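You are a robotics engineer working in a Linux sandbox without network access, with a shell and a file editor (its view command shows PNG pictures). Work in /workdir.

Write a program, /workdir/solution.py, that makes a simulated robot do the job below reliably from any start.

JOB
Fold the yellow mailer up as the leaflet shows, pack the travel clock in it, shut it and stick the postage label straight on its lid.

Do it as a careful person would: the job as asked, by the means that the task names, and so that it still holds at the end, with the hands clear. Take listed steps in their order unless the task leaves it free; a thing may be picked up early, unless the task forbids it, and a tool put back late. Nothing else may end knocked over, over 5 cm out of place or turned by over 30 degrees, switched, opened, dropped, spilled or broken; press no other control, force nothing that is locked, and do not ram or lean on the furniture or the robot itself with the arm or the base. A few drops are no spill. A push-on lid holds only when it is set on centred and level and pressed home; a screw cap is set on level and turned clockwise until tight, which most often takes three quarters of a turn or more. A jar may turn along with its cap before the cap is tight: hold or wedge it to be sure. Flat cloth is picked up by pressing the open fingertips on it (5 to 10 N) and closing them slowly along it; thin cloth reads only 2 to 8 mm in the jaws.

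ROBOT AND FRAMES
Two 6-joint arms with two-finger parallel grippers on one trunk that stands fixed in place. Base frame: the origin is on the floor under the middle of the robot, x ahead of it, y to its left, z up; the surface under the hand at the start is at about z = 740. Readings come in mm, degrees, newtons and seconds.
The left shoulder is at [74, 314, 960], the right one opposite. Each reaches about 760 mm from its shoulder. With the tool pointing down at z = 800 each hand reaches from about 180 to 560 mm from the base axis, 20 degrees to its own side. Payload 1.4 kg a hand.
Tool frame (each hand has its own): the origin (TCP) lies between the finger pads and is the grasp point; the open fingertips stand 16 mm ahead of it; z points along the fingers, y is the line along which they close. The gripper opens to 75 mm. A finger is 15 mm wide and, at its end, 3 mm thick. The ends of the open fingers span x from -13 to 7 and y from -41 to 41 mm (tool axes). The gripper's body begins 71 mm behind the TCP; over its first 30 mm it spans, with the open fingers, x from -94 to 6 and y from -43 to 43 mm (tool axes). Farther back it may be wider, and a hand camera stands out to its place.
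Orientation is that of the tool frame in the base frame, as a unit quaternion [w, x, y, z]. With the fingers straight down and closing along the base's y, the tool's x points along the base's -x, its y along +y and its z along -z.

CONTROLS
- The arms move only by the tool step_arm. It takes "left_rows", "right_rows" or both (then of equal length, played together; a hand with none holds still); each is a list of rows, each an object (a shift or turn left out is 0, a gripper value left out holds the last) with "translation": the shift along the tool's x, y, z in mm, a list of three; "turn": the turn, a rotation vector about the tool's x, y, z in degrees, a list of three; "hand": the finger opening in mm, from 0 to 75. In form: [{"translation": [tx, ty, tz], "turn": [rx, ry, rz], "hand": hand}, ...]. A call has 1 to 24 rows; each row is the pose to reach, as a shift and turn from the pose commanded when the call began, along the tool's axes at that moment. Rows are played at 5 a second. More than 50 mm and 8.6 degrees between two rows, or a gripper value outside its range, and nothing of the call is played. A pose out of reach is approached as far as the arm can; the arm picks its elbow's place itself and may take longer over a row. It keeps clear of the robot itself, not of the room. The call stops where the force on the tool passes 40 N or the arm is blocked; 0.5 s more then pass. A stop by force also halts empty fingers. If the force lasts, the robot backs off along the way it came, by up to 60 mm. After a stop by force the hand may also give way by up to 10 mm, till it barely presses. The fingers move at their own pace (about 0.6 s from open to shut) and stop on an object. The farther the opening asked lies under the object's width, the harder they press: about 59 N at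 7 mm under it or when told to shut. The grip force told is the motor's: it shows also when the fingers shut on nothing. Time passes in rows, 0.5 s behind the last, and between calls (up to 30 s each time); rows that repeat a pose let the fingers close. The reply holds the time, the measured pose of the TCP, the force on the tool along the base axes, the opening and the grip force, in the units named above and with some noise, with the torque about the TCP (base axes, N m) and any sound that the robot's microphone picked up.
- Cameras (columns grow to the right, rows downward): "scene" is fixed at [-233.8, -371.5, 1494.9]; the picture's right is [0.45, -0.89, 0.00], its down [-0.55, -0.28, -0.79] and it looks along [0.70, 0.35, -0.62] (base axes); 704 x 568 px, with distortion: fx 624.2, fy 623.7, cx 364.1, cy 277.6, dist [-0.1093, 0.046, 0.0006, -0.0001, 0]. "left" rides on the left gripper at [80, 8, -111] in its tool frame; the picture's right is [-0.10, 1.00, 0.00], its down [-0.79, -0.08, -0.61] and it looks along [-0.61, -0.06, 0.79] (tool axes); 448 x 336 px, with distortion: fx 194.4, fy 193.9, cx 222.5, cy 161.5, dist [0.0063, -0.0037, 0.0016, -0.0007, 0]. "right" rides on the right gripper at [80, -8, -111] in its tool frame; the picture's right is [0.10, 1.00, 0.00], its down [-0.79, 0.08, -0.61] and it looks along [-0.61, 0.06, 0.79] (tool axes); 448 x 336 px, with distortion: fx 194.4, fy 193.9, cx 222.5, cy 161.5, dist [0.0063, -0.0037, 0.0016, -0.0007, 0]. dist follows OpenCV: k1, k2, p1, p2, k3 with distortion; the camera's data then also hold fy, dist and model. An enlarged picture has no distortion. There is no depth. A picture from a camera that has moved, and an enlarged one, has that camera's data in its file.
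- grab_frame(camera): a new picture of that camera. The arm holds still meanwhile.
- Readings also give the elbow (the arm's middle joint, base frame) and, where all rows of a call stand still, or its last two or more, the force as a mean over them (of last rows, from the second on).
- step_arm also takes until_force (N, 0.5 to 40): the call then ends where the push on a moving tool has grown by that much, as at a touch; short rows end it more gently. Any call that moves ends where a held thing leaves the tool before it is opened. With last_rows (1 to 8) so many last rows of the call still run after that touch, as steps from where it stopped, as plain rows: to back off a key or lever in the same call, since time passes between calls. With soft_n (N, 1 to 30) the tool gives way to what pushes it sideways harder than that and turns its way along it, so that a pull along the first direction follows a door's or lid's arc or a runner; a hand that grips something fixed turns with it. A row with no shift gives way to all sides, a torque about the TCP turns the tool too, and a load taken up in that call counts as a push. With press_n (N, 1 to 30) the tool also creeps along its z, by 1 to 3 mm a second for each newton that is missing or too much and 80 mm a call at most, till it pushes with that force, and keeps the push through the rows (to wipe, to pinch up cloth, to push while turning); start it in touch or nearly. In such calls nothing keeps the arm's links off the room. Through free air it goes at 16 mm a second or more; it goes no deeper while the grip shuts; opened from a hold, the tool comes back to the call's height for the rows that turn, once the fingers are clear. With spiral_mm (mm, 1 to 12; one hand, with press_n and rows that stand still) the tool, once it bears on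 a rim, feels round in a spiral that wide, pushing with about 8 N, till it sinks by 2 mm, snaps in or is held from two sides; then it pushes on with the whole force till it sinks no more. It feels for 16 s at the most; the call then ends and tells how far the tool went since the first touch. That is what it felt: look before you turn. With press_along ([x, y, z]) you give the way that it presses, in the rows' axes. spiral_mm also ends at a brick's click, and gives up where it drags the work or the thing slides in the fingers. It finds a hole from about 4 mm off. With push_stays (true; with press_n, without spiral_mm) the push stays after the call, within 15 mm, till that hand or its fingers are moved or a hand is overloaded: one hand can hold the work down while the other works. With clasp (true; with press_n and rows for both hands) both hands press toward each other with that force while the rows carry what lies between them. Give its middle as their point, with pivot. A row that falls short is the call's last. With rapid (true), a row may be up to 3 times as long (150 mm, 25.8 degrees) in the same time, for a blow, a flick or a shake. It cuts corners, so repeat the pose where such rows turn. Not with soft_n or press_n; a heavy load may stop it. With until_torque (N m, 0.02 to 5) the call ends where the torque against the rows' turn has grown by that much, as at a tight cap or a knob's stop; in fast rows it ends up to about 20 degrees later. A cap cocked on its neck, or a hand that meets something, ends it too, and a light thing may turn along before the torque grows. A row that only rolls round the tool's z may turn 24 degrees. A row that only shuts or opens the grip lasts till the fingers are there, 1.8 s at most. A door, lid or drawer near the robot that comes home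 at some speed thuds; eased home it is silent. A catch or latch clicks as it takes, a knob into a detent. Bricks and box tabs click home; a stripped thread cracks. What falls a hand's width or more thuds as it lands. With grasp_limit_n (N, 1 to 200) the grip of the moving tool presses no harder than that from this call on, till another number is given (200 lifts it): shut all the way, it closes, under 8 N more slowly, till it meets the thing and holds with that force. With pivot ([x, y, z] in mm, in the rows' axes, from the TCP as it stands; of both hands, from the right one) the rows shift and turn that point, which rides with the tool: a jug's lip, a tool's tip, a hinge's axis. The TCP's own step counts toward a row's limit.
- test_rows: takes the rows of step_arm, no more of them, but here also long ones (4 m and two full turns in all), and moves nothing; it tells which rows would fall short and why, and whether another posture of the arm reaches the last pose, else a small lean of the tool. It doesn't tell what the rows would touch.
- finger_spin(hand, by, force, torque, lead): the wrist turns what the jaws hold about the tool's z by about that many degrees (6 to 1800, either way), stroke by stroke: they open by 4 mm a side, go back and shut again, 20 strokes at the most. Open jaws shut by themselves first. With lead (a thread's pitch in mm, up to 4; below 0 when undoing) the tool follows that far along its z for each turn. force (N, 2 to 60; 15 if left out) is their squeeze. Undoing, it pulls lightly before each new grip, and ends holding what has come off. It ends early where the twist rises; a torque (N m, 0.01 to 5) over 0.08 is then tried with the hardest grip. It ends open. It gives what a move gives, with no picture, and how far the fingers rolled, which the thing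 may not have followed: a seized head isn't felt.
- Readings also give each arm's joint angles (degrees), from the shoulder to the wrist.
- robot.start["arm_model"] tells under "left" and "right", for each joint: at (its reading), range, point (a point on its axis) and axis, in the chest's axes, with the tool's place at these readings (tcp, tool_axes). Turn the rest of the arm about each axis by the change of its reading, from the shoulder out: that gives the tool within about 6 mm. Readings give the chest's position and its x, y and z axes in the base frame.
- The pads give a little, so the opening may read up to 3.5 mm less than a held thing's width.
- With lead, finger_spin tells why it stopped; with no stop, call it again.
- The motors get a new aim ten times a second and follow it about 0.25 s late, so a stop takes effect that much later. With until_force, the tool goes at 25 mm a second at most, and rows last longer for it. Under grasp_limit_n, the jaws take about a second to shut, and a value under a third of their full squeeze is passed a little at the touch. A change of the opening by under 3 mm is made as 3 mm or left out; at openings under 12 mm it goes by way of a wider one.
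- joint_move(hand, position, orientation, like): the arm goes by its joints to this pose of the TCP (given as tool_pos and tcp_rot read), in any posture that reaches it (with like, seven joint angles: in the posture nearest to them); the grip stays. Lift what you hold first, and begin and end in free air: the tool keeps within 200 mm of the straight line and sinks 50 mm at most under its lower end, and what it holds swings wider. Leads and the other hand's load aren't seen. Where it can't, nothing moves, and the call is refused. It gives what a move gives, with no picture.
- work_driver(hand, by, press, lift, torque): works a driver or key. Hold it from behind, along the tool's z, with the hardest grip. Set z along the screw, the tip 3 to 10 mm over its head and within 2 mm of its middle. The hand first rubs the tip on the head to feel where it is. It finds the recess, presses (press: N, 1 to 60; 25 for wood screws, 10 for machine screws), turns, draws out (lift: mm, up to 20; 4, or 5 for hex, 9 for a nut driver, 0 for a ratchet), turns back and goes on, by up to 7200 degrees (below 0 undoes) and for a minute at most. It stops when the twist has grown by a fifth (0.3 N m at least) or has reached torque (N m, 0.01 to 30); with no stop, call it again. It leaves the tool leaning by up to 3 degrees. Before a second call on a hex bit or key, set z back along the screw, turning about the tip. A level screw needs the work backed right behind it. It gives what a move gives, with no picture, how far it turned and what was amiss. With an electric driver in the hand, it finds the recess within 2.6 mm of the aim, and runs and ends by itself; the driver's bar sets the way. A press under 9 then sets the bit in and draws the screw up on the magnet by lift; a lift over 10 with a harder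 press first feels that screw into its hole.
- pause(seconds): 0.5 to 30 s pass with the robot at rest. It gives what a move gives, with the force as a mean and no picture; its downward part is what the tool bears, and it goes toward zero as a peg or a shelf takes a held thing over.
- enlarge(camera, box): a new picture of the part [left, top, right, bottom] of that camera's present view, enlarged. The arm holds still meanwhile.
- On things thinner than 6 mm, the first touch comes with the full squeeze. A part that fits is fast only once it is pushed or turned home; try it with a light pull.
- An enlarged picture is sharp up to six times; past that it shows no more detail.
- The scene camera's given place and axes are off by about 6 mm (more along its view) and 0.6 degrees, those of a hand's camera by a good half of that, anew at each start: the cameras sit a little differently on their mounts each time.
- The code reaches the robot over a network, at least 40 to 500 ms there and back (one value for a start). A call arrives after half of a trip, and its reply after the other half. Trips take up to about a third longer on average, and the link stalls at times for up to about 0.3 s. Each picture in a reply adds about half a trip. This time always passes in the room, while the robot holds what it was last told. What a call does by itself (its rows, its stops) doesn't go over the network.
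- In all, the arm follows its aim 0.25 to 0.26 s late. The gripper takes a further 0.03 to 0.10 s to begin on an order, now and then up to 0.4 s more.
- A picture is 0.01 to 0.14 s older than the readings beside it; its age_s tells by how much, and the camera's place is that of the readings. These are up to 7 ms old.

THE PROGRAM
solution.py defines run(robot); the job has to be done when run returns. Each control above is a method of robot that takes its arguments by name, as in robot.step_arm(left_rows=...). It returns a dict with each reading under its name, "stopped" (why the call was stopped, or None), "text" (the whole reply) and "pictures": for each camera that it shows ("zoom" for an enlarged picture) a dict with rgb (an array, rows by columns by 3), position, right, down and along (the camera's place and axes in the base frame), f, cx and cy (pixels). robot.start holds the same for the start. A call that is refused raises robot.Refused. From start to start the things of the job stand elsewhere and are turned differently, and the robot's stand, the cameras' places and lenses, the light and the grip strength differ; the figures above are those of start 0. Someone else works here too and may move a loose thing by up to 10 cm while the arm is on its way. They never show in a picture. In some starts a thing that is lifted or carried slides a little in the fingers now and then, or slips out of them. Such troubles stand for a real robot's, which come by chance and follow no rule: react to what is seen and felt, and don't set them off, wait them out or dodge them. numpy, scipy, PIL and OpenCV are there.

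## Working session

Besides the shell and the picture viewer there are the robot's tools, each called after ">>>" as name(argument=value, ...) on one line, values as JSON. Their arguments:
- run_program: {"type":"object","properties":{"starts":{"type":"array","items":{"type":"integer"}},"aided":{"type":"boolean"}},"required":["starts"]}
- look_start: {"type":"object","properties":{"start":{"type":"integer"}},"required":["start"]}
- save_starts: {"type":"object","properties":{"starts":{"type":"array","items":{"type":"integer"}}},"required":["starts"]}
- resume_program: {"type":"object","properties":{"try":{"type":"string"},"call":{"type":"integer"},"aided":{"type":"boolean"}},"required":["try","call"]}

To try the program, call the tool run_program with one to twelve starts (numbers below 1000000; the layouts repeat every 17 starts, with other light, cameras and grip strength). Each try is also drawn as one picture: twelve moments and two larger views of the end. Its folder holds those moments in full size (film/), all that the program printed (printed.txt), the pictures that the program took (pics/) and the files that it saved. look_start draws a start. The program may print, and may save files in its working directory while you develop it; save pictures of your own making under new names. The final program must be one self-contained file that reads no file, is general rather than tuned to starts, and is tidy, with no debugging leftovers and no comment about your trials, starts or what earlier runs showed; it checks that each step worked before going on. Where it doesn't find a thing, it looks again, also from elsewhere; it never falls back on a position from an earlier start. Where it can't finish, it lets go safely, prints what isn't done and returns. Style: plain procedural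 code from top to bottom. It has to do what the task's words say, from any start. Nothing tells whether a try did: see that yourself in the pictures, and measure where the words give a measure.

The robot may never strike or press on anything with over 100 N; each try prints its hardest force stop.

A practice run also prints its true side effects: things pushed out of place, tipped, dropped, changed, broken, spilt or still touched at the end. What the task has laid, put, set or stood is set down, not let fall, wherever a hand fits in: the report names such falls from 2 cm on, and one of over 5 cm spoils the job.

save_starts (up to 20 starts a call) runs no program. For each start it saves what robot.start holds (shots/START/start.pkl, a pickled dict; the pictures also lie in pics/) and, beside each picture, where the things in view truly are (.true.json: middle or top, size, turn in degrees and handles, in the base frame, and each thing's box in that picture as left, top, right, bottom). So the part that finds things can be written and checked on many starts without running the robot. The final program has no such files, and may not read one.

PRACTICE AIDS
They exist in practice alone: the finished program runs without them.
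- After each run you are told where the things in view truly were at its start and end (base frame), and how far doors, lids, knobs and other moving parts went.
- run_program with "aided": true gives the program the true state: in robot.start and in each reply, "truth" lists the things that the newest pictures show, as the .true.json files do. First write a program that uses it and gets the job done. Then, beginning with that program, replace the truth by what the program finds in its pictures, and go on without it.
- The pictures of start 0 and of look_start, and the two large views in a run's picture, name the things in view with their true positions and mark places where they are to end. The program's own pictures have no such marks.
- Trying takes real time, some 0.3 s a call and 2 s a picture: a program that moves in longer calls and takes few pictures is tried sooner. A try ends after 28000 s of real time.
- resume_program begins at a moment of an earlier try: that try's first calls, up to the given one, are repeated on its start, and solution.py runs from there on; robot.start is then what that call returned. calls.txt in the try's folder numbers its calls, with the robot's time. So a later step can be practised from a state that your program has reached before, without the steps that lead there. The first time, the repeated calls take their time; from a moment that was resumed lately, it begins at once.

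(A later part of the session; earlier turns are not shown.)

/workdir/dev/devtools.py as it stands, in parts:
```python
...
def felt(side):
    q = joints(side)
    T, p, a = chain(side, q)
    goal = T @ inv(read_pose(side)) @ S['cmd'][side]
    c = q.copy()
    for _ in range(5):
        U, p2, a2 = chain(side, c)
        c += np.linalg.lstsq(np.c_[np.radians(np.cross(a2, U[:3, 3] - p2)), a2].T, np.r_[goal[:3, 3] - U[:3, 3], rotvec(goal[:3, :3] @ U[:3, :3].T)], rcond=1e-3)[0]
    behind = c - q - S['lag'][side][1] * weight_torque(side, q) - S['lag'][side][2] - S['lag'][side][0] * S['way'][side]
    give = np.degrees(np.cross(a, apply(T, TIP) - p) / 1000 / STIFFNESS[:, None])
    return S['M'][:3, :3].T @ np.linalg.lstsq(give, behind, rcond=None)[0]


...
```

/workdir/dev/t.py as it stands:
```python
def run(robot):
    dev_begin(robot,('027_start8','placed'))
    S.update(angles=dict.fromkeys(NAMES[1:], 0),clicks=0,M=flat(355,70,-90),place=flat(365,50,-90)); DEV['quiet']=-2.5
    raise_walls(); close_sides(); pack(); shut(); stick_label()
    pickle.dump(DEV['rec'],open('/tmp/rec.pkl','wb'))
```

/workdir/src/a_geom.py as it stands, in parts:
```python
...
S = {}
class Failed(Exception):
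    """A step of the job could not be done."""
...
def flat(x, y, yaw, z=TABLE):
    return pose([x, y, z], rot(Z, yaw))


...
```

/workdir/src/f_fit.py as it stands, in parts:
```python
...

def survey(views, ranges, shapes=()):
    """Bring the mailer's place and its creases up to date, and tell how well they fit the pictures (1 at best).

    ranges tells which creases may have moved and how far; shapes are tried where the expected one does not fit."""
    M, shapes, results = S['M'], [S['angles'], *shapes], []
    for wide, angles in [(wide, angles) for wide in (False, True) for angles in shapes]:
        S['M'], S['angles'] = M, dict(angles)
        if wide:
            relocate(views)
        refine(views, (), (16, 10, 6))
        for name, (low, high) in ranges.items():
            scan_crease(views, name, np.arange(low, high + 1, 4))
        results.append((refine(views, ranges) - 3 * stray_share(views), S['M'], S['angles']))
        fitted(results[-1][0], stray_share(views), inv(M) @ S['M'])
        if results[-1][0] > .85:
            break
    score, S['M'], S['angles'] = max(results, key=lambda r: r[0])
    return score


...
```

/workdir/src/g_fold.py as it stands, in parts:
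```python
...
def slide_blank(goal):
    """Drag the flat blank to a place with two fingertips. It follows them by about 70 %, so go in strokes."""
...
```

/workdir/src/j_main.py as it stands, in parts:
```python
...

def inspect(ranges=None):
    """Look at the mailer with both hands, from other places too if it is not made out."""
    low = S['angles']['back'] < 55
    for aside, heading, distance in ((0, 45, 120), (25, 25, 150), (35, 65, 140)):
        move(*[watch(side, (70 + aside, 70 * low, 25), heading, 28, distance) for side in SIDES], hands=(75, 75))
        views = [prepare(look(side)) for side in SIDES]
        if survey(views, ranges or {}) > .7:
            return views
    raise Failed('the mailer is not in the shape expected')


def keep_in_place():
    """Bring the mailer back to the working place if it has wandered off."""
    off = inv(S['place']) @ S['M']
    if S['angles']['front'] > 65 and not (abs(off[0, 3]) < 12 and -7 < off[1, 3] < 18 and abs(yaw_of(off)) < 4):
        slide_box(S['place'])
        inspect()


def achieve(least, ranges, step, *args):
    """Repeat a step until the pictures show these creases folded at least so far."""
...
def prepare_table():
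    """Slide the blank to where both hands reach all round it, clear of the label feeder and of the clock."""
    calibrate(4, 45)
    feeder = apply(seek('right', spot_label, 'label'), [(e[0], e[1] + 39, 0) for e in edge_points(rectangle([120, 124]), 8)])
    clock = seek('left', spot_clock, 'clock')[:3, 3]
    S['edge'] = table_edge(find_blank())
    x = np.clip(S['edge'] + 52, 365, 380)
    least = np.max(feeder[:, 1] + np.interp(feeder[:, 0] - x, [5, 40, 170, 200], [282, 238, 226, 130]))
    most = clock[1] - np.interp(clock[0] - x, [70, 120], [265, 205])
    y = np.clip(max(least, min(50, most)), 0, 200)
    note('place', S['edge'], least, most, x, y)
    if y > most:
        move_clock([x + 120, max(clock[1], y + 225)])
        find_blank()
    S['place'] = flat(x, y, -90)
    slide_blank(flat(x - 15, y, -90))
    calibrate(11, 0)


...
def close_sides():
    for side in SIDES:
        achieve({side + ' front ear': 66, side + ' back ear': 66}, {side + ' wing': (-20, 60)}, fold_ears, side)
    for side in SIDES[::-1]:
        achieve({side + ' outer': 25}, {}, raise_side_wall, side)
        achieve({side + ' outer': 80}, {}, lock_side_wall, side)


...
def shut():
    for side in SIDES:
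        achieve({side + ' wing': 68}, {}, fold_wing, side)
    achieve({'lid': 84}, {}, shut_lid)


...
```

```bash
cd /workdir && cat src/g_fold.py
```

```text
# ---------------------------------------------------------------- folding

# A crease springs back the less, the longer it is held.
SET_TIME = 15


def own(side, p):
    """A point or direction in the mailer's frame, given with x toward the hand's own side."""
    return np.array([SIGN[side] * p[0], p[1], p[2]], float)


def pad(side, gap=0, x=6.5, z=17.4):
    """A point on the outer finger's pad (the inner finger's with a negative gap); by default its foremost corner."""
    return np.array([x, -SIGN[side] * gap / 2, z])


def at(side, p, heading=90, lean=0, tilt=0, point=None):
    """Tool pose that puts a point of the tool at a place on the mailer (x toward the hand's own side)."""
    return S['M'] @ tip_at(own(side, p), rot(Z, 90) @ hand_axes(side, heading, lean, tilt), pad(side) if point is None else point)


def raised(T, height):
    return pose([0, 0, height]) @ T


def rise(side, height, hand=None):
    go(side, raised(S['aim'][side], height), hand)


def parked(side):
    return at(side, (165, -20, 135), 60, 25)


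def shifted(T, x=0, y=0, z=0):
    """A pose shifted along the mailer's axes."""
    return pose(S['M'][:3, :3] @ [x, y, z]) @ T


def hold_down(side, x, y, gap=50, lean=40, force=16, heading=90, before=0, z=CARD):
    """Press the mailer on the table with both fingertips, coming down that much before the place."""
    T = at(side, (x, y, z), heading, lean)
    go(side, [shifted(T, 0, -before, 70), shifted(T, 0, -before, 12), raised(T, 8)], gap)
    go(side, [raised(T, -1), (T, -force * Z)], rows=3)


def let_up(side, height=70, before=0):
    T = S['aim'][side]
    go(side, [(T, S['push'][side][2] / 2 * Z), T, raised(T, 3), raised(T, 8), shifted(T, 0, -before, 12), shifted(T, 0, -before, height)])


def catch_edge(side, x, y, heading, finger, gap, force):
    """Get a fingertip under a flat panel: press the pad on its edge and rock the finger on the table."""
    inward = finger * np.array([-cosd(heading), -sind(heading), 0])
    push = own(side, force * inward)

    def stance(past, z, lean=0, tilt=10, turn=10):
        return at(side, np.array([x, y, z]) + past * inward, heading + finger * turn, lean, finger * tilt, pad(side, finger * gap))
    go(side, [stance(-11, 50), stance(-10, 8)], gap)
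    go(side, [(stance(past, 0), share * push - 2.5 * Z) for past, share in ((-10, 0), (2, .4), (-1, 1))], mm=4, rows=3)
    go(side, [(stance(-1, 0, 22, 10, 9), push - 1.5 * Z), (stance(1, 0, 38, 26, 0), push)], rows=4)


def turn_up(side, x, y, heading, finger, length, force, top, seconds=0, start=0):
    """Get a finger behind a panel's free edge, turn the panel up about its crease and let it spring back."""
    gap = 40
    inward = finger * np.array([-cosd(heading), -sind(heading), 0])

    def stance(a, load=1, back=0):
        out, along = sind(a) * Z - cosd(a) * inward, cosd(a) * Z + sind(a) * inward
        p = np.array([x, y, CARD / 2]) + (length - back) * inward + (length - np.interp(a, [45, 85], [5, 10])) * out - 2 * along
        push = force * np.interp(a, [0, 130], [.75, 1.3]) * along - np.interp(a, [20, 45, 85], [3.5, 2.2, 0]) * out
        tilt = finger * np.interp(a, [50, 95, 130], [26, 0, -10])
        return at(side, p, heading, 38, tilt, pad(side, finger * gap)), own(side, load * push)
    if start < 10:
        catch_edge(side, x, y, heading, finger, gap, force + 3.6)
    else:
        first = max(start - 14, 5)
        outside = stance(first, 0, 9)[0]
        go(side, [raised(outside, 50), outside], gap)
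        go(side, [stance(first, 0), stance(first + 3)], mm=6, rows=2)
    go(side, [stance(a) for a in np.linspace(max(25, start), top, int(top / 12))], mm=6)
    if seconds:
        wait(seconds)
    go(side, [stance(.85 * top, .6), stance(.7 * top, .3), stance(.55 * top, 0), stance(.35 * top, 0), stance(.35 * top, 0, 22)], rows=2)


def reach_axes(side, places):
    """An orientation, as upright as may be, in which the shut fingertips reach all these places with room to spare."""
    for lean in (10, 0, 22, 34, -10):
        for heading in (30, 60, 5, 85):
            R = hand_axes(side, heading, lean)
            if all(wrist_points(side, tip_at(p + d, R)) is not None for p in places for d in (0, 70 * Z, (-25, 0, -25))):
                return R
    return None


def touch_spots(goal):
    """For each hand a spot on the flat blank, far from the other hand's, with its way to the goal and the hand's orientation."""
    spots = [(x, y, CARD) for x, y in mirrored([(115, 0), (165, 0), (105, 75), (60, -70), (55, 150), (30, 205)])]
    here, there, middle = apply(S['M'], spots), apply(goal, spots), apply(S['M'], [0, 50, 0])

    def rank(pair):
        apart = min(here[pair[0], 1] - here[pair[1], 1], there[pair[0], 1] - there[pair[1], 1], 215)
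        return .2 * np.linalg.norm(here[pair] - middle, axis=1).sum() + .3 * np.linalg.norm(here[pair].mean(0) - middle) - apart
    for pair in sorted(map(list, np.ndindex(len(spots), len(spots))), key=rank)[:14]:
        turns = [reach_axes(side, [1.2 * here[k] - .2 * there[k], 1.35 * there[k] - .35 * here[k]]) for side, k in zip(SIDES, pair)]
        if all(R is not None for R in turns):
            return zip(SIDES, here[pair], there[pair] - here[pair], turns)
    raise Failed('the flat mailer is out of reach')


def slide_blank(goal):
    """Drag the flat blank to a place with two fingertips. It follows them by about 70 %, so go in strokes."""
    marks = [(-110, 0, 0), (110, 0, 0), (0, 150, 0)]
    for _ in range(14):
        miss = np.linalg.norm(apply(goal, marks) - apply(S['M'], marks), axis=1).max()
        if miss < 14:
            return
        downs, strokes = [], []
        for side, p, d, R in touch_spots(between(S['M'], goal, min(1, 80 / miss))):
            A, B = tip_at(p - .2 * d, R, pad(side)), tip_at(p + 1.2 * d + 4 * d / miss, R, pad(side))
            push = S['M'][:3, :3].T @ (2.2 * d / max(np.linalg.norm(d), 8) - 6 * Z)
            downs.append([raised(A, 60), raised(A, 8)])
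            strokes.append([(A, -6 * Z), (A, push), (B, push), (B, -4 * Z), raised(B, 12)])
        move(*downs, hands=(0, 0))
        move(*strokes, mm=15, rows=2)
        find_blank()
    raise Failed('the flat mailer could not be slid to the working place')


def slide_box(goal):
    """Take the mailer by its raised front wall and slide it to a place."""
    T = at('right', (45, -51.5 - 35 * cosd(S['angles']['front']), 35), 90, 28, S['angles']['front'] - 90)
    move(parked('left'), raised(T, 50), hands=(None, 30))
    go('right', [T, (T, None, 0)], rows=3)
    go('right', goal @ inv(S['M']) @ T, mm=8, rows=3)
    back_out('right')
    S['M'] = goal


def raise_wing():
    move(at('left', (140, 110, 80), 10, 5, 10), at('right', (60, 135, 90), 90, 35))
    hold_down('right', 35, 148, 70, 35, 20)
    turn_up('left', 116.8, 156, 0, 1, 40.2, 2.4, 88)
    rise('left', 50)
    let_up('right', 70)
    S['angles']['left wing'] = 45


def break_creases():
    """Lift the blank by its left wing against the held front wall, then against the held floor."""
    def handle(a, crease=51.5, x=92, load=0):
        T = S['M'] @ about([0, crease, CARD / 2], X, a) @ inv(S['M']) @ on_panel('left wing', -x, 158)
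        return T @ tip_at([0, 0, 0], rot(Z, 4) @ axes(X, x=-Y)), load * np.array([0, -sind(a), cosd(a)])

    def drag(x):
        S['M'] = flat(x, S['place'][1, 3], -90)
        go('left', handle(0), mm=10, rows=3)
    move(raised(handle(0, x=150)[0], 40), at('right', (60, -60, 90), 90, 38))
    go('left', [handle(0, x=135), handle(0)], 22, mm=20)
    grip('left', 0)
    drag(max(S['place'][0, 3], S['edge'] + 82))
    hold_down('right', 30, -70, 14, 38, 20)
    go('left', [handle(a, -51.5, load=1) for a in (15, 30, 47, 47, 47)] + [handle(a, -51.5) for a in (32, 20)], mm=25)
    let_up('right', 50)
    go('left', handle(0), mm=25)
    drag(S['place'][0, 3])
    hold_down('right', 0, 5, 50, 38, 16)
    go('left', [handle(a, load=1.8) for a in (15, 32, 50, 68)], mm=15, hold=10)
    go('left', [handle(50), handle(33)], mm=15)
    grip('left', 22)
    go('left', handle(33, x=150))
    let_up('right', 90)
    rise('left', 50)
    S['angles'].update(front=20, back=34)


def twist_wing(side, angle, rest):
    """Take a wing of the upright lid by its faces and turn it to an angle, then back to where it will rest."""
    def handle(a, r=27):
        T = on_panel(name, SIGN[side] * (76.6 + r), 163, angles={name: a})
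        return T @ pose(R=axes(own(side, (-1, -1, 0)), x=own(side, (1, -1, 0))))
    name = side + ' wing'
    now = S['angles'].get(name, 0)
    go(side, [raised(handle(now, 75), 15), handle(now)], 36)
    grip(side, 0)
    go(side, [handle(a) for a in np.linspace(now, angle, 9)[1:]], hold=8)
    go(side, [handle(a) for a in np.linspace(angle, rest, 4)[1:]])
    grip(side, 30)
    go(side, raised(handle(rest, 75), 15))
    S['angles'][name] = rest


def set_back_wall():
    def behind(a, x=86):
        r, drop = (133, 20) if a < 90 else (113, 0)
        T = at('right', (x, 56 + r * cosd(a), r * sind(a) - drop), np.interp(a, [45, 90], [90, 100]), 38)
        return T, np.interp(a - rest, [0, 15, 100], [0, 1.6, 2.1]) * np.array([0, -sind(max(a, 90)), cosd(max(a, 90))])
    rest = S['angles']['back']
    first = pose(S['M'][:3, 1] * 16) @ behind(rest)[0]
    move(at('left', (180, 0, 90), 90, 35), [at('right', (120, 40, 120), 90, 38), pose(S['M'][:3, :3] @ [25, 0, 55]) @ first])
    hold_down('left', 172, 0, 70, 35, 25)
    go('right', first, 0)
    go('right', [behind(a) for a in np.linspace(rest, 90, 5)], mm=15)
    go('right', [behind(a) for a in np.linspace(102, 148, 5)], mm=15)
    wait(SET_TIME)
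    go('right', [(behind(a)[0], None) for a in (130, 110, 90, 68)] + [behind(68, 140)[0]], mm=20)
    let_up('left')
    S['angles']['back'] = 82


def watch(side, target=(70, 0, 25), heading=45, lean=28, distance=120):
    """Tool pose from which the hand's camera sees a place past the fingertips."""
    return at(side, target, heading, lean, point=[0, 0, 16 + distance])


def set_front_wall():
    move(at('left', (100, -35, 90), 70, 34), at('right', (90, -70, 90), 90, 38))
    hold_down('left', 42, 11, 14, 36, 25, 70, 35)
    turn_up('right', 45, -99.6, 90, -1, 48.1, 4, 146, SET_TIME, S['angles']['front'])
    rise('right', 60)
    go('right', parked('right'))
    let_up('left', 70, 30)
    S['angles']['front'] = 82


def hold_floor(side):
    """Press on the floor between the front and back walls, and make room for it with the other hand."""
    go(OTHER[side], at(OTHER[side], (160, -25, 110), 45, 20))
    hold_down(side, 45, -12, 24, 31, 20, 81, 9)


def fold_ear(side, wall):
    """Sweep an ear far past its right angle with a fingertip, low down so that its wall stays put."""
    def stance(a, load=1, r=39):
        T = inv(S['M']) @ on_panel(name, SIGN[side] * (84.9 + r), np.interp(a, [0, 70], [63, 70]) * way, -2, {name: a})
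        if wall == 'back':
            posture = 0, np.interp(a, [0, 50], [0, 38]), 26
        else:
            posture = 88, np.interp(a, [0, 80], [20, 44]), np.interp(a, [60, 120], [-27, -12])
        return at(side, own(side, T[:3, 3]), *posture, pad(side, -gap, 3)), load * np.interp(a, [0, 15, 130], [0, 1, 1.5]) * T[:3, 2]
    name, way, gap = '%s %s ear' % (side, wall), 1 if wall == 'back' else -1, 0 if wall == 'back' else 32
    first = stance(-8, 0, 58)[0]
    go(side, [raised(first, 60), first, stance(-10, 0)], gap)
    go(side, [stance(a) for a in (0, 20, 40, 60, 80, 100, 116, 130)], rows=2)
    wait(SET_TIME)
    go(side, [stance(115, .5), stance(90, 0), stance(65, 0), stance(45, 0), raised(stance(45)[0], 60)])
    S['angles'][name] = 83


def fold_ears(side):
    hold_floor(OTHER[side])
    if S['angles'][side + ' wing'] > 22:
        twist_wing(side, -25, 5)
    for wall in ('front', 'back'):
        if S['angles']['%s %s ear' % (side, wall)] < 72:
            go(side, at(side, (150, -25, 105), 50, 20))
            fold_ear(side, wall)
    go(side, watch(side, (95, 0, 25), 60))
    let_up(OTHER[side])


def raise_side_wall(side):
    hold_floor(OTHER[side])
    turn_up(side, 193, 0, 0, 1, 104.5, 1.1, 95)
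    rise(side, 60)
    let_up(OTHER[side])
    S['angles'].update({side + ' outer': 43, side + ' top': 3, side + ' inner': 3})


def rolling(side, outer, roll, tilt, force, gap, r=41, inward=0):
    """The hand with its inner fingertip on the inner wall, at these angles of the outer wall and of the roll."""
    top = min(.7 * roll, 75)
    T = inv(S['M']) @ on_panel(side + ' inner', SIGN[side] * (143.1 + r), 0, -2,
                               {side + ' outer': outer, side + ' top': top, side + ' inner': roll - top})
    return at(side, own(side, T[:3, 3]), 0, 34, tilt, pad(side, -gap)), force * T[:3, 2] - own(side, inward * X), gap


def roll_side_wall(side):
    """Stand the side wall up with the inner finger and roll it over the ears."""
    rest = S['angles'][side + ' outer']
    first = rolling(side, rest - 18, 0, 22, 0, 14, 56)
    go(side, [raised(first[0], 50), first], 14)
    go(side, [rolling(side, *p) for p in ((rest - 5, 0, 22, .5, 14, 41, 1), (70, 8, 20, 1.1, 14), (86, 16, 15, 1.2, 14))], mm=10)
    go(side, [rolling(side, 86, 16 + gap / 8, 15, 1.2, gap) for gap in range(20, 57, 6)])
    go(side, [rolling(side, 86, a, 15, f, 56) for a, f in ((50, 1.5), (75, 1.8), (95, 2), (110, 2.2), (125, 2.2))]
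       + [rolling(side, 88, 135, 10, 1, 45)], mm=6)


def pinch_side_wall(side):
    way = [rolling(side, 89, a, tilt, 1, gap) for a, tilt, gap in ((150, 6, 34), (162, 3, 26))]
    go(side, way + [(at(side, (84, 0, 11), 0, 33, 1), -2 * Z, gap) for gap in (18, 0)], rows=3)
    grip(side, 0, grasp_limit_n=30)


def stand_wall(side, wall):
    """Take the front or back wall by its ear and turn it upright."""
    def handle(a, bend=70):
        R = axes(-way * own(side, (sind(lean), cosd(lean), 0)), x=way * own(side, X))
        return on_panel(ear, SIGN[side] * (124 + 3 * way), 69 * way, angles={wall: a, ear: bend}) @ tip_at([0, 0, 0], R, pad(side))
    way, now, ear = 1 if wall == 'back' else -1, S['angles'][wall], '%s %s ear' % (side, wall)
    lean = 31 + 12 * way
    go(side, [handle(90) @ pose(-50 * Z), handle(now)], 30)
    grip(side, 0)
    go(side, [(handle(a), -f * Z) for a, f in ((now, 3), ((now + 90) / 2, 8), (91, 10), (90, 1))] + [handle(90, 86)], rows=2)
    grip(side, 22)
    go(side, [handle(90, 80) @ pose(-20 * Z), handle(90, 68) @ pose(-50 * Z)])
    S['angles'][wall] = max(now, 82)


def seating(side, a, gap=None):
    return at(side, (80, -3, 11 - a / 8), 0, 31, -a, pad(side, -(gap or 9 + .6 * a)))


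def seat_tab(side):
    """Rock the pinch inward: the inner fingertip rubs the inner wall down until its tab sits in the slot."""
    go(side, (S['aim'][side], -6 * Z), rows=3, grasp_limit_n=20)
    for a in (8, 15, 20):
        go(side, (seating(side, a), own(side, (2, 0, -9))), rows=4)


def lock_side_wall(side):
    """Roll a side wall over the ears and seat its tab; the other hand stands the front and back walls up if they are still loose."""
    other, clicks = OTHER[side], S['clicks']
    loose = [wall for wall in ('front', 'back') if S['angles'][other + ' outer'] < 20]
    hold_floor(other)
    roll_side_wall(side)
    let_up(other, 52)
    for wall in loose:
        stand_wall(other, wall)
    go(other, parked(other))
    pinch_side_wall(side)
    for _ in range(3):
        for wall in loose:
            stand_wall(other, wall)
        go(other, parked(other))
        seat_tab(side)
        if S['clicks'] > clicks:
            break
        go(side, (seating(side, 0), -6 * Z), rows=4, grasp_limit_n=30)
    go(side, (S['aim'][side], -3 * Z), 27, rows=3)
    go(side, seating(side, 20, 34), 42, rows=2, grasp_limit_n=200)
    go(side, [at(side, (84, -5, 40), 0, 34, -5), at(side, (86, -5, 75), 0, 34)], 50)
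    S['angles'].update({side + name: 90 for name in (' outer', ' top', ' inner', ' front ear', ' back ear')}, front=89, back=89)
```

```bash
cd /workdir && cat src/h_shut.py src/i_things.py
```

```text
# ---------------------------------------------------------------- shutting

def on_lid(T, lid=None):
    """A tool pose that was laid out for an upright lid, carried to the lid as it stands or to another angle of it."""
    upright = on_panel('lid', 0, 0, angles={'back': 90, 'lid': 0})
    return on_panel('lid', 0, 0, angles=None if lid is None else {'lid': lid}) @ inv(upright) @ T


def on_wing(a, r, out=0):
    """A point of the upright lid's wing, bent by a, that far from its crease and from its middle plane."""
    return 76.6 + r * cosd(a) + out * sind(a), 51.5 - r * sind(a) + out * cosd(a), 110


def on_tuck(a, r, out=0):
    return 0, 51.5 - r * sind(a) + out * cosd(a), 149 + r * cosd(a) + out * sind(a)


def fold_wing(side):
    """While the other hand holds the upright lid, turn a wing forward in the grip, then fold it far under between the fingers."""
    def handle(a, r=17):
        return on_lid(at(side, on_wing(a, r), 90 - a, 50, 0, pad(side, 0, -2)))

    def fork(*stops):
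        move(**{side: [(on_lid(at(side, (x, 51.5 - depth, 110), 90, 55, 0, pad(side, -gap, -2))), own(side, -force * X), gap)
                       for x, depth, gap, force in stops],
                other: [(hold, own(side, (force, 0, -3))) for *_, force in stops]}, rows=3)
    name, other = side + ' wing', OTHER[side]
    now, hold = S['angles'][name], on_lid(at(other, (52, 51.5, 165), 90, 58))
    move(**{side: [raised(handle(now, 70), 15), handle(now)], other: [hold @ pose(-50 * Z), hold]}, hands=(36, 36))
    move(**{side: handle(now), other: hold}, hands=(0, 0), rows=2)
    go(side, [handle(a) for a in np.linspace(now, 100, 7)[1:]], hold=10)
    go(side, [handle(78), handle(54)])
    grip(side, 26)
    go(side, handle(54, 58))
    fork((126, 18, 34, 0), (97, 19, 34, .4), (88, 25, 36, 1.6), (77, 28, 36, 3), (64, 27, 34, 3.3), (53, 24, 25, 3))
    wait(SET_TIME)
    fork((58, 53, 60, 0), (125, 53, 60, 0))
    go(other, [(hold, None, 0), (hold, None, 30), hold @ pose(-50 * Z)], rows=3)
    S['angles'][name] = 83


def wing_handle(side, a):
    return on_lid(at(side, on_wing(a, 25), 90 - a, 58, 0, pad(side, 0, -2)))


def hold_wing(side):
    """Take a folded wing by its faces, which holds the lid, and keep it a little open to clear the tuck flap."""
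    go(side, [wing_handle(side, 80) @ pose(-50 * Z), wing_handle(side, 80)], 36)
    grip(side, 0)
    go(side, wing_handle(side, 76))


def back_out(side, gap=30, way=50):
    T = S['aim'][side]
    go(side, [T, (T, None, gap), T @ pose(-way * Z)], rows=3)


def bend_tuck(side):
    """Take the tuck flap from above and bend it forward."""
    def stance(a):
        return on_lid(at(side, np.add(on_tuck(a, 18), 35 * X), 90, 32, -a))
    go(side, [raised(stance(0), 50), stance(0)], 40)
    grip(side, 0)
    go(side, [stance(a) for a in np.linspace(0, 72, 7)[1:]])
    wait(5)
    go(side, [stance(54), stance(36)])
    back_out(side)
    S['angles']['tuck'] = 35


def forked(side, lid, tuck, r, gap, push):
    """The open fingers over the lid's edge, the near one on the tuck flap."""
    tilt = lid + np.interp(lid, [5, 75], [8, -48])
    return on_lid(at(side, np.add(on_tuck(tuck, r, 2), 22 * X), 90, 34, tilt, pad(side, -gap)), lid), -push * Z, gap


def fork_tuck(side):
    """Slip the open fingers over the lid's edge, which folds the tuck flap under."""
    lid, tuck = S['angles']['lid'], S['angles']['tuck']
    first = forked(side, lid, tuck - 10, 36, 40, 0)
    go(side, [raised(first[0], 25), first], 40)
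    for a, r, gap, force, share in ((tuck + 5, 35, 40, 1.5, 1), (65, 33, 40, 3.3, 1), (85, 31, 40, 4.2, 1), (103, 30, 38, 4.5, 1), (124, 29, 27, 4, 0)):
        push = force * np.array([0, -share * cosd(a + 10), -1])
        move(**{side: (forked(side, lid, a, r, gap, 0)[0], push, gap), OTHER[side]: (S['aim'][OTHER[side]], [0, -push[1], -3])}, rows=3)


def lower_lid(side):
    """Carry the lid down in the fork until its flap is behind the front wall, and press it home."""
    def pressing(lid, tilt, gap, force):
        return on_lid(at(side, (22, 53, 125), 90, 34, lid + tilt, pad(side, gap)), lid), -force * np.array([0, cosd(lid), 1]), gap
    for angles in ((20, 30), (40,), (50,), (60,), (68,), (74,)):
        go(side, [forked(side, a, 122, 29, 27, np.interp(a, [30, 40, 50, 62], [4, 7, 7, 3.5])) for a in angles], mm=7)
    go(side, [pressing(*p) for p in ((79, -44, 27, 3.5), (82, -35, 31, 3.5), (85, -25, 36, 3.5), (88, -12, 40, 4))], rows=4)
    go(side, [pressing(90, 0, 40, force) for force in (5, 12, 5, 0)], rows=3)
    rise(side, 70)


def shut_lid():
    move(parked('left'), parked('right'))
    hold_wing('left')
    go('right', at('right', (80, 20, 230), 90, 40))
    bend_tuck('right')
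    go('right', at('right', (35, -5, 215), 90, 36, -10))
    fork_tuck('right')
    go('left', wing_handle('left', 92), rows=3)
    back_out('left')
    go('left', parked('left'))
    lower_lid('right')
    S['angles'].update({name: 90 for name in ('lid', 'tuck', 'left wing', 'right wing')})


# ---------------------------------------------------------------- the clock and the label

CLOCK = np.array([72., 50., 24.])
LABEL = np.array([60., 84.])
FEEDER_TOP = TABLE + 75


def rectangle(size):
    return np.array([(-1, -1), (1, -1), (1, 1), (-1, 1)]) * np.asarray(size)[:2] / 2


def blue_mask(view):
    rgb = cv2.GaussianBlur(view['rgb'].astype(np.float32), (0, 0), .7) + 8
    rgb /= np.median(rgb[rgb.min(2) >= np.percentile(rgb.min(2), 80)], axis=0)
    return (rgb[..., 2] > 1.3 * rgb[..., 0]) & (rgb[..., 2] > 1.08 * rgb[..., 1]) & (rgb[..., 0] < .6) & (hand_mask(view) == 0)


def spot_clock(view):
    """The clock's pose in a picture, from the outline of its blue case; None if it is not in full view."""
    turns = np.arange(0, 360, 10)
    ways = np.c_[cosd(turns), sind(turns)]
    case = np.array([(*(c + r * w), z) for c in rectangle(CLOCK - 10) for w in ways[::3] for r, z in ((3, 0), (5, 4), (5, 20), (3, 24))])
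    best = (1.2, None)
    for contour in sorted(cv2.findContours(np.uint8(blue_mask(view)), cv2.RETR_EXTERNAL, cv2.CHAIN_APPROX_NONE)[0], key=len)[-3:]:
        if len(contour) < 40:
            continue
        extent = (contour[:, 0] @ ways.T).max(0) + .3
        centre = on_level(view, contour[:, 0], TABLE + CLOCK[2] / 2).mean(0)
        mm = np.linalg.norm(centre - view['pose'][:3, 3]) / view['f']

        def misses(x):
            return np.r_[((project(view, apply(flat(*x), case)) @ ways.T).max(0) - extent) * mm, (x[3] - TABLE) / 2]
        for yaw in (0, 45, 90, 135):
            fit = least_squares(misses, [*centre[:2], yaw, TABLE], max_nfev=20)
            best = min(best, (np.sqrt(np.mean(fit.fun ** 2)) / max(1, mm), flat(*fit.x[:3])), key=lambda b: b[0])
    return best[1]


def fit_label(view, L, reaches=(10, 6, 3, 2)):
    """Fit the edges of the flat label, which is bright in blue against the feeder and the mailer alike."""
    edges = np.array(edge_points(rectangle(LABEL), 3))
    points, out = (np.c_[part, np.zeros(len(edges))] for part in (edges[:, :2], edges[:, 2:]))
    blue, hands = cv2.GaussianBlur(view['rgb'][..., 2].astype(np.float32), (0, 0), .7), hand_mask(view)
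    mm = np.linalg.norm(L[:3, 3] - view['pose'][:3, 3]) / view['f']
    for reach in reaches:
        steps = np.arange(-4 * reach - 8, 4 * reach + 9) * max(mm, .5) / 2
        line = project(view, apply(L, points[:, None] + steps[:, None] * out[:, None]))
        b = sample(blue, line)
        shift, height = strongest(b[:, 6:-10] - np.maximum(b[:, 10:-6], np.maximum(b[:, 13:-3], b[:, 16:])), steps[8:-8])
        ok = (height > .2 * np.percentile(b, 85)) & (sample(hands, line).max(1) == 0)
        if ok.sum() < 40:
            return None

        def misses(d):
            return np.r_[(((apply(flat(*d[:3], 0), points) - points) * out).sum(1) + d[3] - shift)[ok], d[3]]
        fit = least_squares(misses, np.zeros(4), loss='cauchy', f_scale=reach / 5, bounds=([-30, -30, -30, -1.5], [30, 30, 30, 1.5]))
        L = L @ flat(*fit.x[:3], 0)
    return L if (np.abs(fit.fun[:-1]) < max(.8, .6 * mm)).sum() > .5 * len(edges) else None


def spot_label(view):
    """The pose of the label on its dark feeder in a picture, its y axis pointing away from its free end; or None."""
    cell = 3
    x, y = np.meshgrid(np.arange(150, 800, cell), np.arange(-600, 600, cell))
    q = project(view, np.dstack([x, y, np.full(x.shape, FEEDER_TOP)])).astype(np.float32)
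    light = cv2.dilate(view['rgb'].max(2), np.ones((2, 2)))
    vote = np.clip(6 * (light / np.percentile(light, 90) - .55), -1, 1) * (hand_mask(view) == 0) * ~yellow_mask(view)
    votes = cv2.remap(np.float32(vote), q[..., 0], q[..., 1], cv2.INTER_LINEAR)
    best = (.45, None)
    for yaw in range(0, 360, 6):
        scores = []
        for size, centre, sign in ((LABEL, (0, 0), 1), ((24, 70), (-45, 25), -1), ((24, 70), (45, 25), -1), ((100, 30), (0, 61), -1)):
            shape = np.zeros((71, 71), np.float32)
            cv2.fillPoly(shape, [np.int32((rectangle(size) + centre) @ rot(Z, yaw)[:2, :2].T / cell + 35.5)], 1)
            scores.append(cv2.filter2D(votes, -1, sign * shape / shape.sum(), borderType=cv2.BORDER_CONSTANT))
        _, score, _, (col, row) = cv2.minMaxLoc((np.min(scores, 0) + np.mean(scores, 0)) / 2)
        if score > best[0]:
            best = (score, flat(x[row, col], y[row, col], yaw, FEEDER_TOP))
    return None if best[1] is None else fit_label(view, best[1])


def seek(side, spot, name):
    """Look for a thing on a hand's own side of the table, from one place after another."""
    for x, y, heading, lean in ((315, 300, 0, 24), (400, 250, 0, 24), (260, 370, 0, 5), (380, 360, -15, 30), (330, 170, 25, 15)):
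        go(side, tip_at([x, 50 - SIGN[side] * y, 915], hand_axes(side, heading, lean)), 75)
        T = spot(look(side))
        if T is not None:
            return T
    raise Failed('the %s was not found' % name)


def clock_grip(C):
    """A tool pose that takes the clock across its width, and how much it leans along its length."""
    first = wrap(-yaw_of(C) - 20, 180) + 20
    for lean, tilt in ((12, 0), (24, 0), (12, -15), (12, 15), (24, -25), (24, 25)):
        for heading in (first, wrap(first + 180)):
            T = tip_at(apply(C, [0, 0, 6]), hand_axes('left', heading, lean, tilt))
            if all(wrist_points('left', raised(T, z), 75) is not None for z in (0, 50)):
                return T, lean
    raise Failed('the clock is out of reach')


def holds_clock():
    return 43 < opening('left') < 56


def take_clock():
    C = seek('left', spot_clock, 'clock')
    for height in (90, 48, 48, 48):
        go('left', raised(clock_grip(C)[0], height), 75, hold=2)
        before, C = C, spot_clock(look('left'))
        if C is None:
            return None
        if height < 50 and np.linalg.norm(C[:3, 3] - before[:3, 3]) < 6:
            break
    T, lean = clock_grip(C)
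    go('left', [raised(T, 26), T], mm=10)
    grip('left', 38, 7, grasp_limit_n=45)
    go('left', raised(T, 12), mm=5)
    if holds_clock():
        return lean
    go('left', T, 75, rows=3, grasp_limit_n=200)
    return None


def set_clock_down(ways):
    """Carry the clock along these ways, as long as it stays in the fingers, and let it go at the end of the last."""
    for way in ways + [(ways[-1], -2 * Z)]:
        if holds_clock():
            go('left', way, mm=15, rows=3)
    go('left', S['aim']['left'], 58, rows=4, grasp_limit_n=200)
    go('left', S['aim']['left'] @ pose(-62 * Z))


def move_clock(place):
    if take_clock() is not None:
        T = tip_at([*place, TABLE + 6], S['aim']['left'][:3, :3])
        set_clock_down([raised(T, 12), T])
    rise('left', 50, 75)


def pack_clock():
    """Carry the clock low over the table, then lower it into the mailer along the open lid."""
    move(parked('left'), parked('right'))
    lean = take_clock()
    if lean is None:
        rise('left', 100, 75)
        return
    T = at('left', (0, -4, CARD + 8), 90, lean, np.clip(85 - S['angles']['back'] - S['angles']['lid'], -13, -6), TIP)
    over = T @ pose(-60 * np.array([sind(lean), 0, cosd(lean)]))
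    set_clock_down([[shifted(over, -190, -20, -48), shifted(over, -150, -15, -48)], shifted(over, -140, -15), [shifted(over, 0, -15), over], T])
    go('left', [shifted(S['aim']['left'], 0, -25, 10), shifted(S['aim']['left'], -90, -25, 30), parked('left')])


def clock_packed(views):
    for view in views:
        floor = np.zeros(view['yellow'].shape, np.uint8)
        fill_convex(floor, view, apply(S['M'], np.c_[rectangle([160, 100]), np.full(4, CARD + CLOCK[2])]))
        if blue_mask(view)[floor > 0].sum() > .015 * floor.sum():
            return True
    return False


def label_grip(L, skew, pitch, y=-24, z=0, point=TIP):
    """Tool pose with the fingers over and under the label's near end."""
    return L @ tip_at([0, y, z], rot(X, -pitch) @ axes([-sind(skew), cosd(skew), 0], y=-Z), point)


def label_goal(slope=0):
    """The label's place on the lid, its near end raised by an angle."""
    return S['M'] @ pose([21, 1.5, 50]) @ about([0, LABEL[1] / 2, 0], X, -slope)


def label_posture(L):
    """How the fingers may stand to the label so that they reach both the feeder and the lid."""
    for pitch in (30, 36, 42):
        for skew in (-10, 0, -18, 10, -26, 20):
            if all(wrist_points('right', label_grip(P, skew, pitch + 2, y, z), 20) is not None
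                   for P in (L, label_goal()) for y, z in ((-20, 0), (-50, 8), (-15, 70))):
                return skew, pitch
    raise Failed('the label is out of reach')


def take_label():
    """Peel the label off the feeder and hold it over the lid. Gives its pose there, or None if it is not in the fingers."""
    def lower_pad(y, z, gap):
        return label_grip(L, skew, pitch, y, z, [0, gap / 2, 2]), None, gap
    L = seek('right', spot_label, 'label')
    for lean in (20, 32):
        go('right', tip_at(L[:3, 3], hand_axes('right', np.clip(yaw_of(L) + 90, -25, 25), lean), [0, 0, 125]), hold=1)
        near = spot_label(look('right'))
        if near is not None:
            L = near
            break
    skew, pitch = label_posture(L)
    T = lower_pad(-42, -9, 34)[0]
    go('right', [raised(T @ pose(-20 * Z), 70), raised(T @ pose(-32 * Z), 25), T @ pose(-30 * Z), T], 34, rows=3)
    go('right', [lower_pad(-42, 2, 24), lower_pad(-41, 5, 12), lower_pad(-40, 7, 0), lower_pad(-40, 7, 0)], rows=3)
    go('right', [label_grip(L, skew, pitch + 3, -13, z) for z in (53, 80)], mm=6)
    hover = label_grip(label_goal(), skew, pitch + 2, -11, 56)
    move(watch('left', (-30, 14, 55), 97, 35, 140), [shifted(hover, 110, 0, 45), raised(hover, 15), hover], hands=(75, None), hold=2)
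    return fit_label(look('left'), tool('right') @ inv(label_grip(np.eye(4), skew, -6)), (16, 10, 6, 3, 2))


def lay_label(L):
    """Set the label's far edge on the lid, roll it down, and press it on all over."""
    T = label_goal(np.degrees(np.arccos(L[2, 2]))) @ inv(L) @ S['aim']['right']
    held = apply(inv(L) @ S['aim']['right'], TIP)
    way = [tip_at(apply(label_goal(a), held), T[:3, :3]) for a in (38, 28, 16, 6)]
    go('right', [raised(way[0], 10)] + way, mm=4)
    hold_down('left', -19, 16, 28, 42, 6, 98, z=50)
    go('right', way[-1] @ pose(-5 * Y), 14, rows=3)
    go('right', [shifted(S['aim']['right'], x, y) for x, y in ((3, -22), (50, -24))], mm=4)
    go('right', shifted(S['aim']['right'], 90, 30, 60))
    go('right', parked('right'))
    for x, y in ((0, -13), (-18, -18), (18, -18), (18, 21), (-18, 21)):
        T = at('left', (x - 21, y, 50), 90, 30)
        go('left', [S['aim']['left'], raised(S['aim']['left'], 20), raised(T, 20), raised(T, 3), (T, -8 * Z)], rows=2, hold=2)
    let_up('left', 40)
    go('left', parked('left'))
```

```bash
cd /workdir && python3 - <<'E'
import re
p='src/j_main.py'; s=open(p).read()
s=s.replace('''def inspect(ranges=None):
    """Look at the mailer with both hands, from other places too if it is not made out."""
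    low = S['angles']['back'] < 55
''','''def inspect(ranges=None, shapes=()):
    """Look at the mailer with both hands, from other places too if it is not made out."""
    low, shapes = S['angles']['back'] < 55, [dict(S['angles']), *shapes]
''').replace("survey(views, ranges or {}) > .7","survey(views, ranges or {}, shapes) > .7")
s=s.replace('''    for _ in range(3):
        keep_in_place()
        step(*args)
        inspect({**{name: (-8, 100) for name in least}, **ranges})
''','''    for _ in range(5):
        keep_in_place()
        before = dict(S['angles'])
        step(*args)
        halfway = {name: (angle + S['angles'][name]) / 2 for name, angle in before.items()}
        inspect({**{name: (-8, 100) for name in least}, **ranges}, [before, halfway])
''')
s=s.replace("slide_blank(flat(x - 15, y, -90))","slide_blank(flat(max(328, S['edge'] + 12), y, -90))")
s=s.replace('''        achieve({side + ' outer': 80}, {}, lock_side_wall, side)
''','''        clicks = S['clicks']
        achieve({side + ' outer': 80}, {}, lock_side_wall, side)
        if S['clicks'] == clicks:
            raise Failed('the %s wall did not click home' % side)
        S['locked'] |= {side + part for part in (' outer', ' top', ' inner', ' front ear', ' back ear')} | {'front', 'back'}
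        S['angles'].update(dict.fromkeys(S['locked'], 90))
''')
s=s.replace("achieve({'lid': 84}, {}, shut_lid)","achieve({'lid': 84}, {'lid': (-8, 92), 'tuck': (0, 100)}, shut_lid)")
open(p,'w').write(s)
p='src/f_fit.py'; s=open(p).read()
s=s.replace("def survey(views, ranges, shapes=()):","def survey(views, ranges, shapes):").replace("shapes are tried where the expected one does not fit.","the shapes are tried in turn until one fits.").replace("M, shapes, results = S['M'], [S['angles'], *shapes], []","M, results = S['M'], []")
open(p,'w').write(s)
p='dev/t.py'; s=open(p).read()
s=s.replace("M=flat(355,70,-90)","edge=270,locked=set(),M=flat(330,50,-90)")
open(p,'w').write(s)
E
./dry t; grep -h "F=\|B=" runs/069_start8/notes.txt | cut -c1-160 | tail -30
```

```text
raise_walls:70 set_back_wall:204 !r:rw=-3
close_sides:76 fold_ears:254 twist_wing:187 !l:lw=-4
close_sides:76 fold_ears:254 twist_wing:189 !l:lw=-3
close_sides:76 fold_ears:258 fold_ear:245 !l:lfe=-3
close_sides:76 fold_ears:258 fold_ear:245 !l:lbe=-3
close_sides:76 fold_ears:258 fold_ear:245 !r:rfe=-3
close_sides:76 fold_ears:258 fold_ear:245 !r:rbe=-3
close_sides:80 lock_side_wall:330 stand_wall:305 !l:lfe=-3
close_sides:80 lock_side_wall:332 pinch_side_wall:292 !r:rfe=-3
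close_sides:80 lock_side_wall:332 pinch_side_wall:293 !r:rfe=-3
close_sides:80 lock_side_wall:335 stand_wall:305 !l:lfe=-3
close_sides:80 lock_side_wall:337 seat_tab:30 seat_tab:317 !r:rfe=-3
close_sides:78 inspect:9 !r:T=-5
close_sides:80 lock_side_wall:332 pinch_side_wall:292 !l:lfe=-3
close_sides:80 lock_side_wall:332 pinch_side_wall:293 !l:lfe=-3
close_sides:80 lock_side_wall:337 seat_tab:30 seat_tab:317 !l:lfe=-3
shut:99 fold_wing:33 !l:lw=-4
shut:99 fold_wing:33 !r:rw=-4
shut:100 shut_lid:104 bend_tuck:66 !r:T=-3
shut:100 shut_lid:106 fork_tuck:86 !r:T=-6
shut:100 shut_lid:110 lower_lid:94 !r:T=-7
stick_label:107 lay_label:214 !hands=12
seconds 573.0
  fit 0.82/333 d(0.0 -2.4 -2.1) F=91/90 B=72/ L=71/ T=89/39 lo=92/89 lt=91/95 li=91/84 lfe=90/89 lbe=90/ lw=90/87 ro=94/90 rt=90/78 ri=91/101 rfe=90/89 rbe=90/ 
  fit 0.87/365 d(-0.0 0.6 -0.1) F=91/90 B=72/ L=70/ T=89/39 lo=92/89 lt=91/95 li=91/84 lfe=90/89 lbe=90/ lw=90/87 ro=94/90 rt=90/78 ri=91/101 rfe=90/89 rbe=90/ 
  fit 0.10/346 d(-8.6 5.1 1.4) F=91/90 B=72/ L=69/50 T=89/39 lo=92/89 lt=91/95 li=91/84 lfe=90/89 lbe=90/ lw=90/87 ro=94/90 rt=90/78 ri=91/ rfe=90/89 rbe=90/ rw
  fit 0.10/339 d(-0.5 -0.1 0.2) F=91/90 B=72/ L=69/50 T=89/39 lo=92/89 lt=91/95 li=91/84 lfe=90/89 lbe=90/ lw=90/87 ro=95/90 rt=90/78 ri=91/ rfe=90/89 rbe=90/ r
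  fit 0.90/396 d(-1.5 -13.6 7.2) F=91/90 B=73/ L=69/50 T=88/39 lo=92/89 lt=91/95 li=91/84 lfe=90/89 lbe=90/ lw=90/87 ro=95/90 rt=90/78 ri=91/ rfe=90/89 rbe=90/ 
  fit 0.90/385 d(0.2 0.4 -0.1) F=91/90 B=73/ L=68/50 T=88/39 lo=92/89 lt=91/95 li=91/84 lfe=90/89 lbe=90/ lw=90/87 ro=95/90 rt=91/78 ri=91/ rfe=90/89 rbe=90/ rw
  fit 0.21/336 d(17.1 -15.0 21.6) F=91/90 B=74/ L=90/51 T=90/42 lo=92/89 lt=91/95 li=91/84 lfe=90/89 lbe=90/89 lw=90/87 ro=95/ rt=91/78 ri=91/ rfe=90/89 rbe=90/
  fit 0.20/348 d(2.1 0.2 1.5) F=91/90 B=75/ L=100/51 T=90/42 lo=92/89 lt=91/95 li=91/84 lfe=90/89 lbe=90/89 lw=90/87 ro=95/ rt=91/78 ri=91/ rfe=90/89 rbe=90/ rw
  fit 0.60/444 d(2.2 -8.6 -2.2) F=91/90 B=79/ L=90/51 T=90/42 lo=90/89 lt=91/95 li=91/84 lfe=90/89 lbe=90/89 lw=90/87 ro=94/ rt=91/78 ri=91/ rfe=90/89 rbe=90/ r
  fit 0.82/366 d(-0.2 -0.4 0.4) F=92/90 B=81/ L=62/51 T=89/42 lo=90/89 lt=91/95 li=91/84 lfe=90/89 lbe=90/89 lw=90/87 ro=94/ rt=91/78 ri=91/ rfe=90/89 rbe=90/ r
  fit 0.00/316 d(0.0 0.0 0.0) F=92/90 B=81/ L=62/50 T=89/42 lo=90/89 lt=91/95 li=91/84 lfe=90/89 lbe=90/89 lw=90/87 ro=94/ rt=91/ ri=91/ rfe=90/89 rbe=90/ rw=90
  fit 0.00/316 d(0.0 0.0 0.0) F=92/90 B=81/ L=62/50 T=89/42 lo=90/89 lt=91/95 li=91/84 lfe=90/89 lbe=90/89 lw=90/87 ro=94/ rt=91/ ri=91/ rfe=90/89 rbe=90/ rw=90
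  fit 0.10/303 d(5.7 24.2 11.7) F=92/90 B=80/ L=60/50 T=89/42 lo=90/89 lt=91/95 li=91/84 lfe=90/89 lbe=90/89 lw=90/87 ro=94/ rt=91/ ri=91/ rfe=90/89 rbe=90/ rw=
  fit 0.10/364 d(-0.1 -1.5 1.2) F=92/90 B=80/ L=59/50 T=89/42 lo=90/89 lt=91/95 li=91/84 lfe=90/89 lbe=90/89 lw=90/87 ro=94/ rt=91/ ri=91/ rfe=90/89 rbe=90/ rw=
  fit 0.14/318 d(14.7 32.4 -16.3) F=92/90 B=81/ L=60/50 T=89/42 lo=90/ lt=91/95 li=91/84 lfe=90/89 lbe=90/ lw=90/87 ro=95/90 rt=91/78 ri=91/101 rfe=90/89 rbe=90
  fit 0.13/306 d(2.5 10.5 -8.0) F=92/90 B=81/ L=60/50 T=89/42 lo=90/ lt=91/95 li=91/84 lfe=90/89 lbe=90/ lw=90/87 ro=96/90 rt=91/78 ri=91/101 rfe=90/89 rbe=90/ 
  fit 0.90/282 d(0.2 26.3 12.0) F=91/90 B=83/ L=57/50 T=89/42 lo=89/ lt=91/95 li=91/84 lfe=90/89 lbe=90/ lw=90/87 ro=95/90 rt=91/78 ri=91/101 rfe=90/89 rbe=90/ 
  fit 0.89/233 d(-0.1 0.5 0.0) F=90/90 B=83/ L=57/50 T=89/42 lo=89/ lt=91/95 li=91/84 lfe=90/89 lbe=90/ lw=90/87 ro=95/90 rt=91/78 ri=91/101 rfe=90/89 rbe=90/ r
  fit 0.10/325 d(-0.3 21.2 19.1) F=90/90 B=81/ L=87/43 T=90/40 lo=89/89 lt=91/95 li=91/84 lfe=90/89 lbe=90/ lw=90/85 ro=95/90 rt=91/78 ri=91/ rfe=90/89 rbe=90/ 
  fit 0.12/344 d(3.6 -3.1 2.4) F=90/90 B=81/ L=95/43 T=90/40 lo=88/89 lt=91/95 li=91/84 lfe=90/89 lbe=90/ lw=90/85 ro=95/90 rt=91/78 ri=91/ rfe=90/89 rbe=90/ rw
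  fit 0.22/306 d(-6.7 13.8 16.4) F=90/90 B=79/ L=86/43 T=90/40 lo=88/89 lt=91/95 li=91/84 lfe=90/89 lbe=90/ lw=90/85 ro=95/90 rt=91/78 ri=91/ rfe=90/89 rbe=90/ 
  fit 0.23/313 d(-0.1 1.0 1.3) F=90/90 B=78/ L=86/43 T=90/40 lo=88/89 lt=91/95 li=91/84 lfe=90/89 lbe=90/ lw=90/85 ro=96/90 rt=91/78 ri=91/ rfe=90/89 rbe=90/ rw
  fit 0.10/343 d(-6.4 2.7 2.0) F=90/90 B=79/91 L=87/43 T=90/40 lo=88/ lt=91/ li=91/ lfe=90/ lbe=90/ lw=90/85 ro=96/90 rt=91/78 ri=91/101 rfe=90/89 rbe=90/90 rw=
  fit 0.09/334 d(-0.0 0.8 0.1) F=90/90 B=80/91 L=86/43 T=90/40 lo=88/ lt=91/ li=91/ lfe=90/ lbe=90/ lw=90/85 ro=95/90 rt=91/78 ri=91/101 rfe=90/89 rbe=90/90 rw=
  fit 0.25/285 d(-1.2 21.5 6.3) F=90/90 B=78/91 L=86/43 T=90/40 lo=88/ lt=91/ li=91/ lfe=90/ lbe=90/ lw=90/85 ro=96/90 rt=91/78 ri=91/101 rfe=90/89 rbe=90/90 rw
  fit 0.28/317 d(0.3 6.0 -0.2) F=90/90 B=78/91 L=71/43 T=90/40 lo=88/ lt=91/ li=91/ lfe=90/ lbe=90/ lw=90/85 ro=97/90 rt=91/78 ri=91/101 rfe=90/89 rbe=90/90 rw=
  fit 0.15/368 d(-4.6 21.0 9.0) F=90/ B=83/ L=75/ T=90/ lo=88/89 lt=91/95 li=91/84 lfe=90/ lbe=90/89 lw=90/85 ro=96/90 rt=91/78 ri=91/101 rfe=90/89 rbe=90/90 rw
  fit 0.17/353 d(-0.5 2.0 1.2) F=90/ B=81/ L=81/ T=90/ lo=88/89 lt=91/95 li=91/84 lfe=90/ lbe=90/89 lw=90/85 ro=97/90 rt=91/78 ri=91/101 rfe=90/89 rbe=90/90 rw=
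  fit 0.64/300 d(-0.2 -3.8 0.7) F=95/ B=82/ L=67/ T=90/ lo=90/89 lt=91/95 li=91/84 lfe=90/ lbe=90/89 lw=90/85 ro=97/90 rt=91/78 ri=91/101 rfe=90/89 rbe=90/90 rw
  fit 0.75/316 d(-0.9 0.9 -0.3) F=94/ B=87/ L=97/ T=90/ lo=91/89 lt=91/95 li=91/84 lfe=90/ lbe=90/89 lw=90/85 ro=98/90 rt=91/78 ri=91/101 rfe=90/89 rbe=90/90 rw
```

```bash
cd /workdir && ./mk f
```

```text
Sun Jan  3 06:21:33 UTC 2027
```

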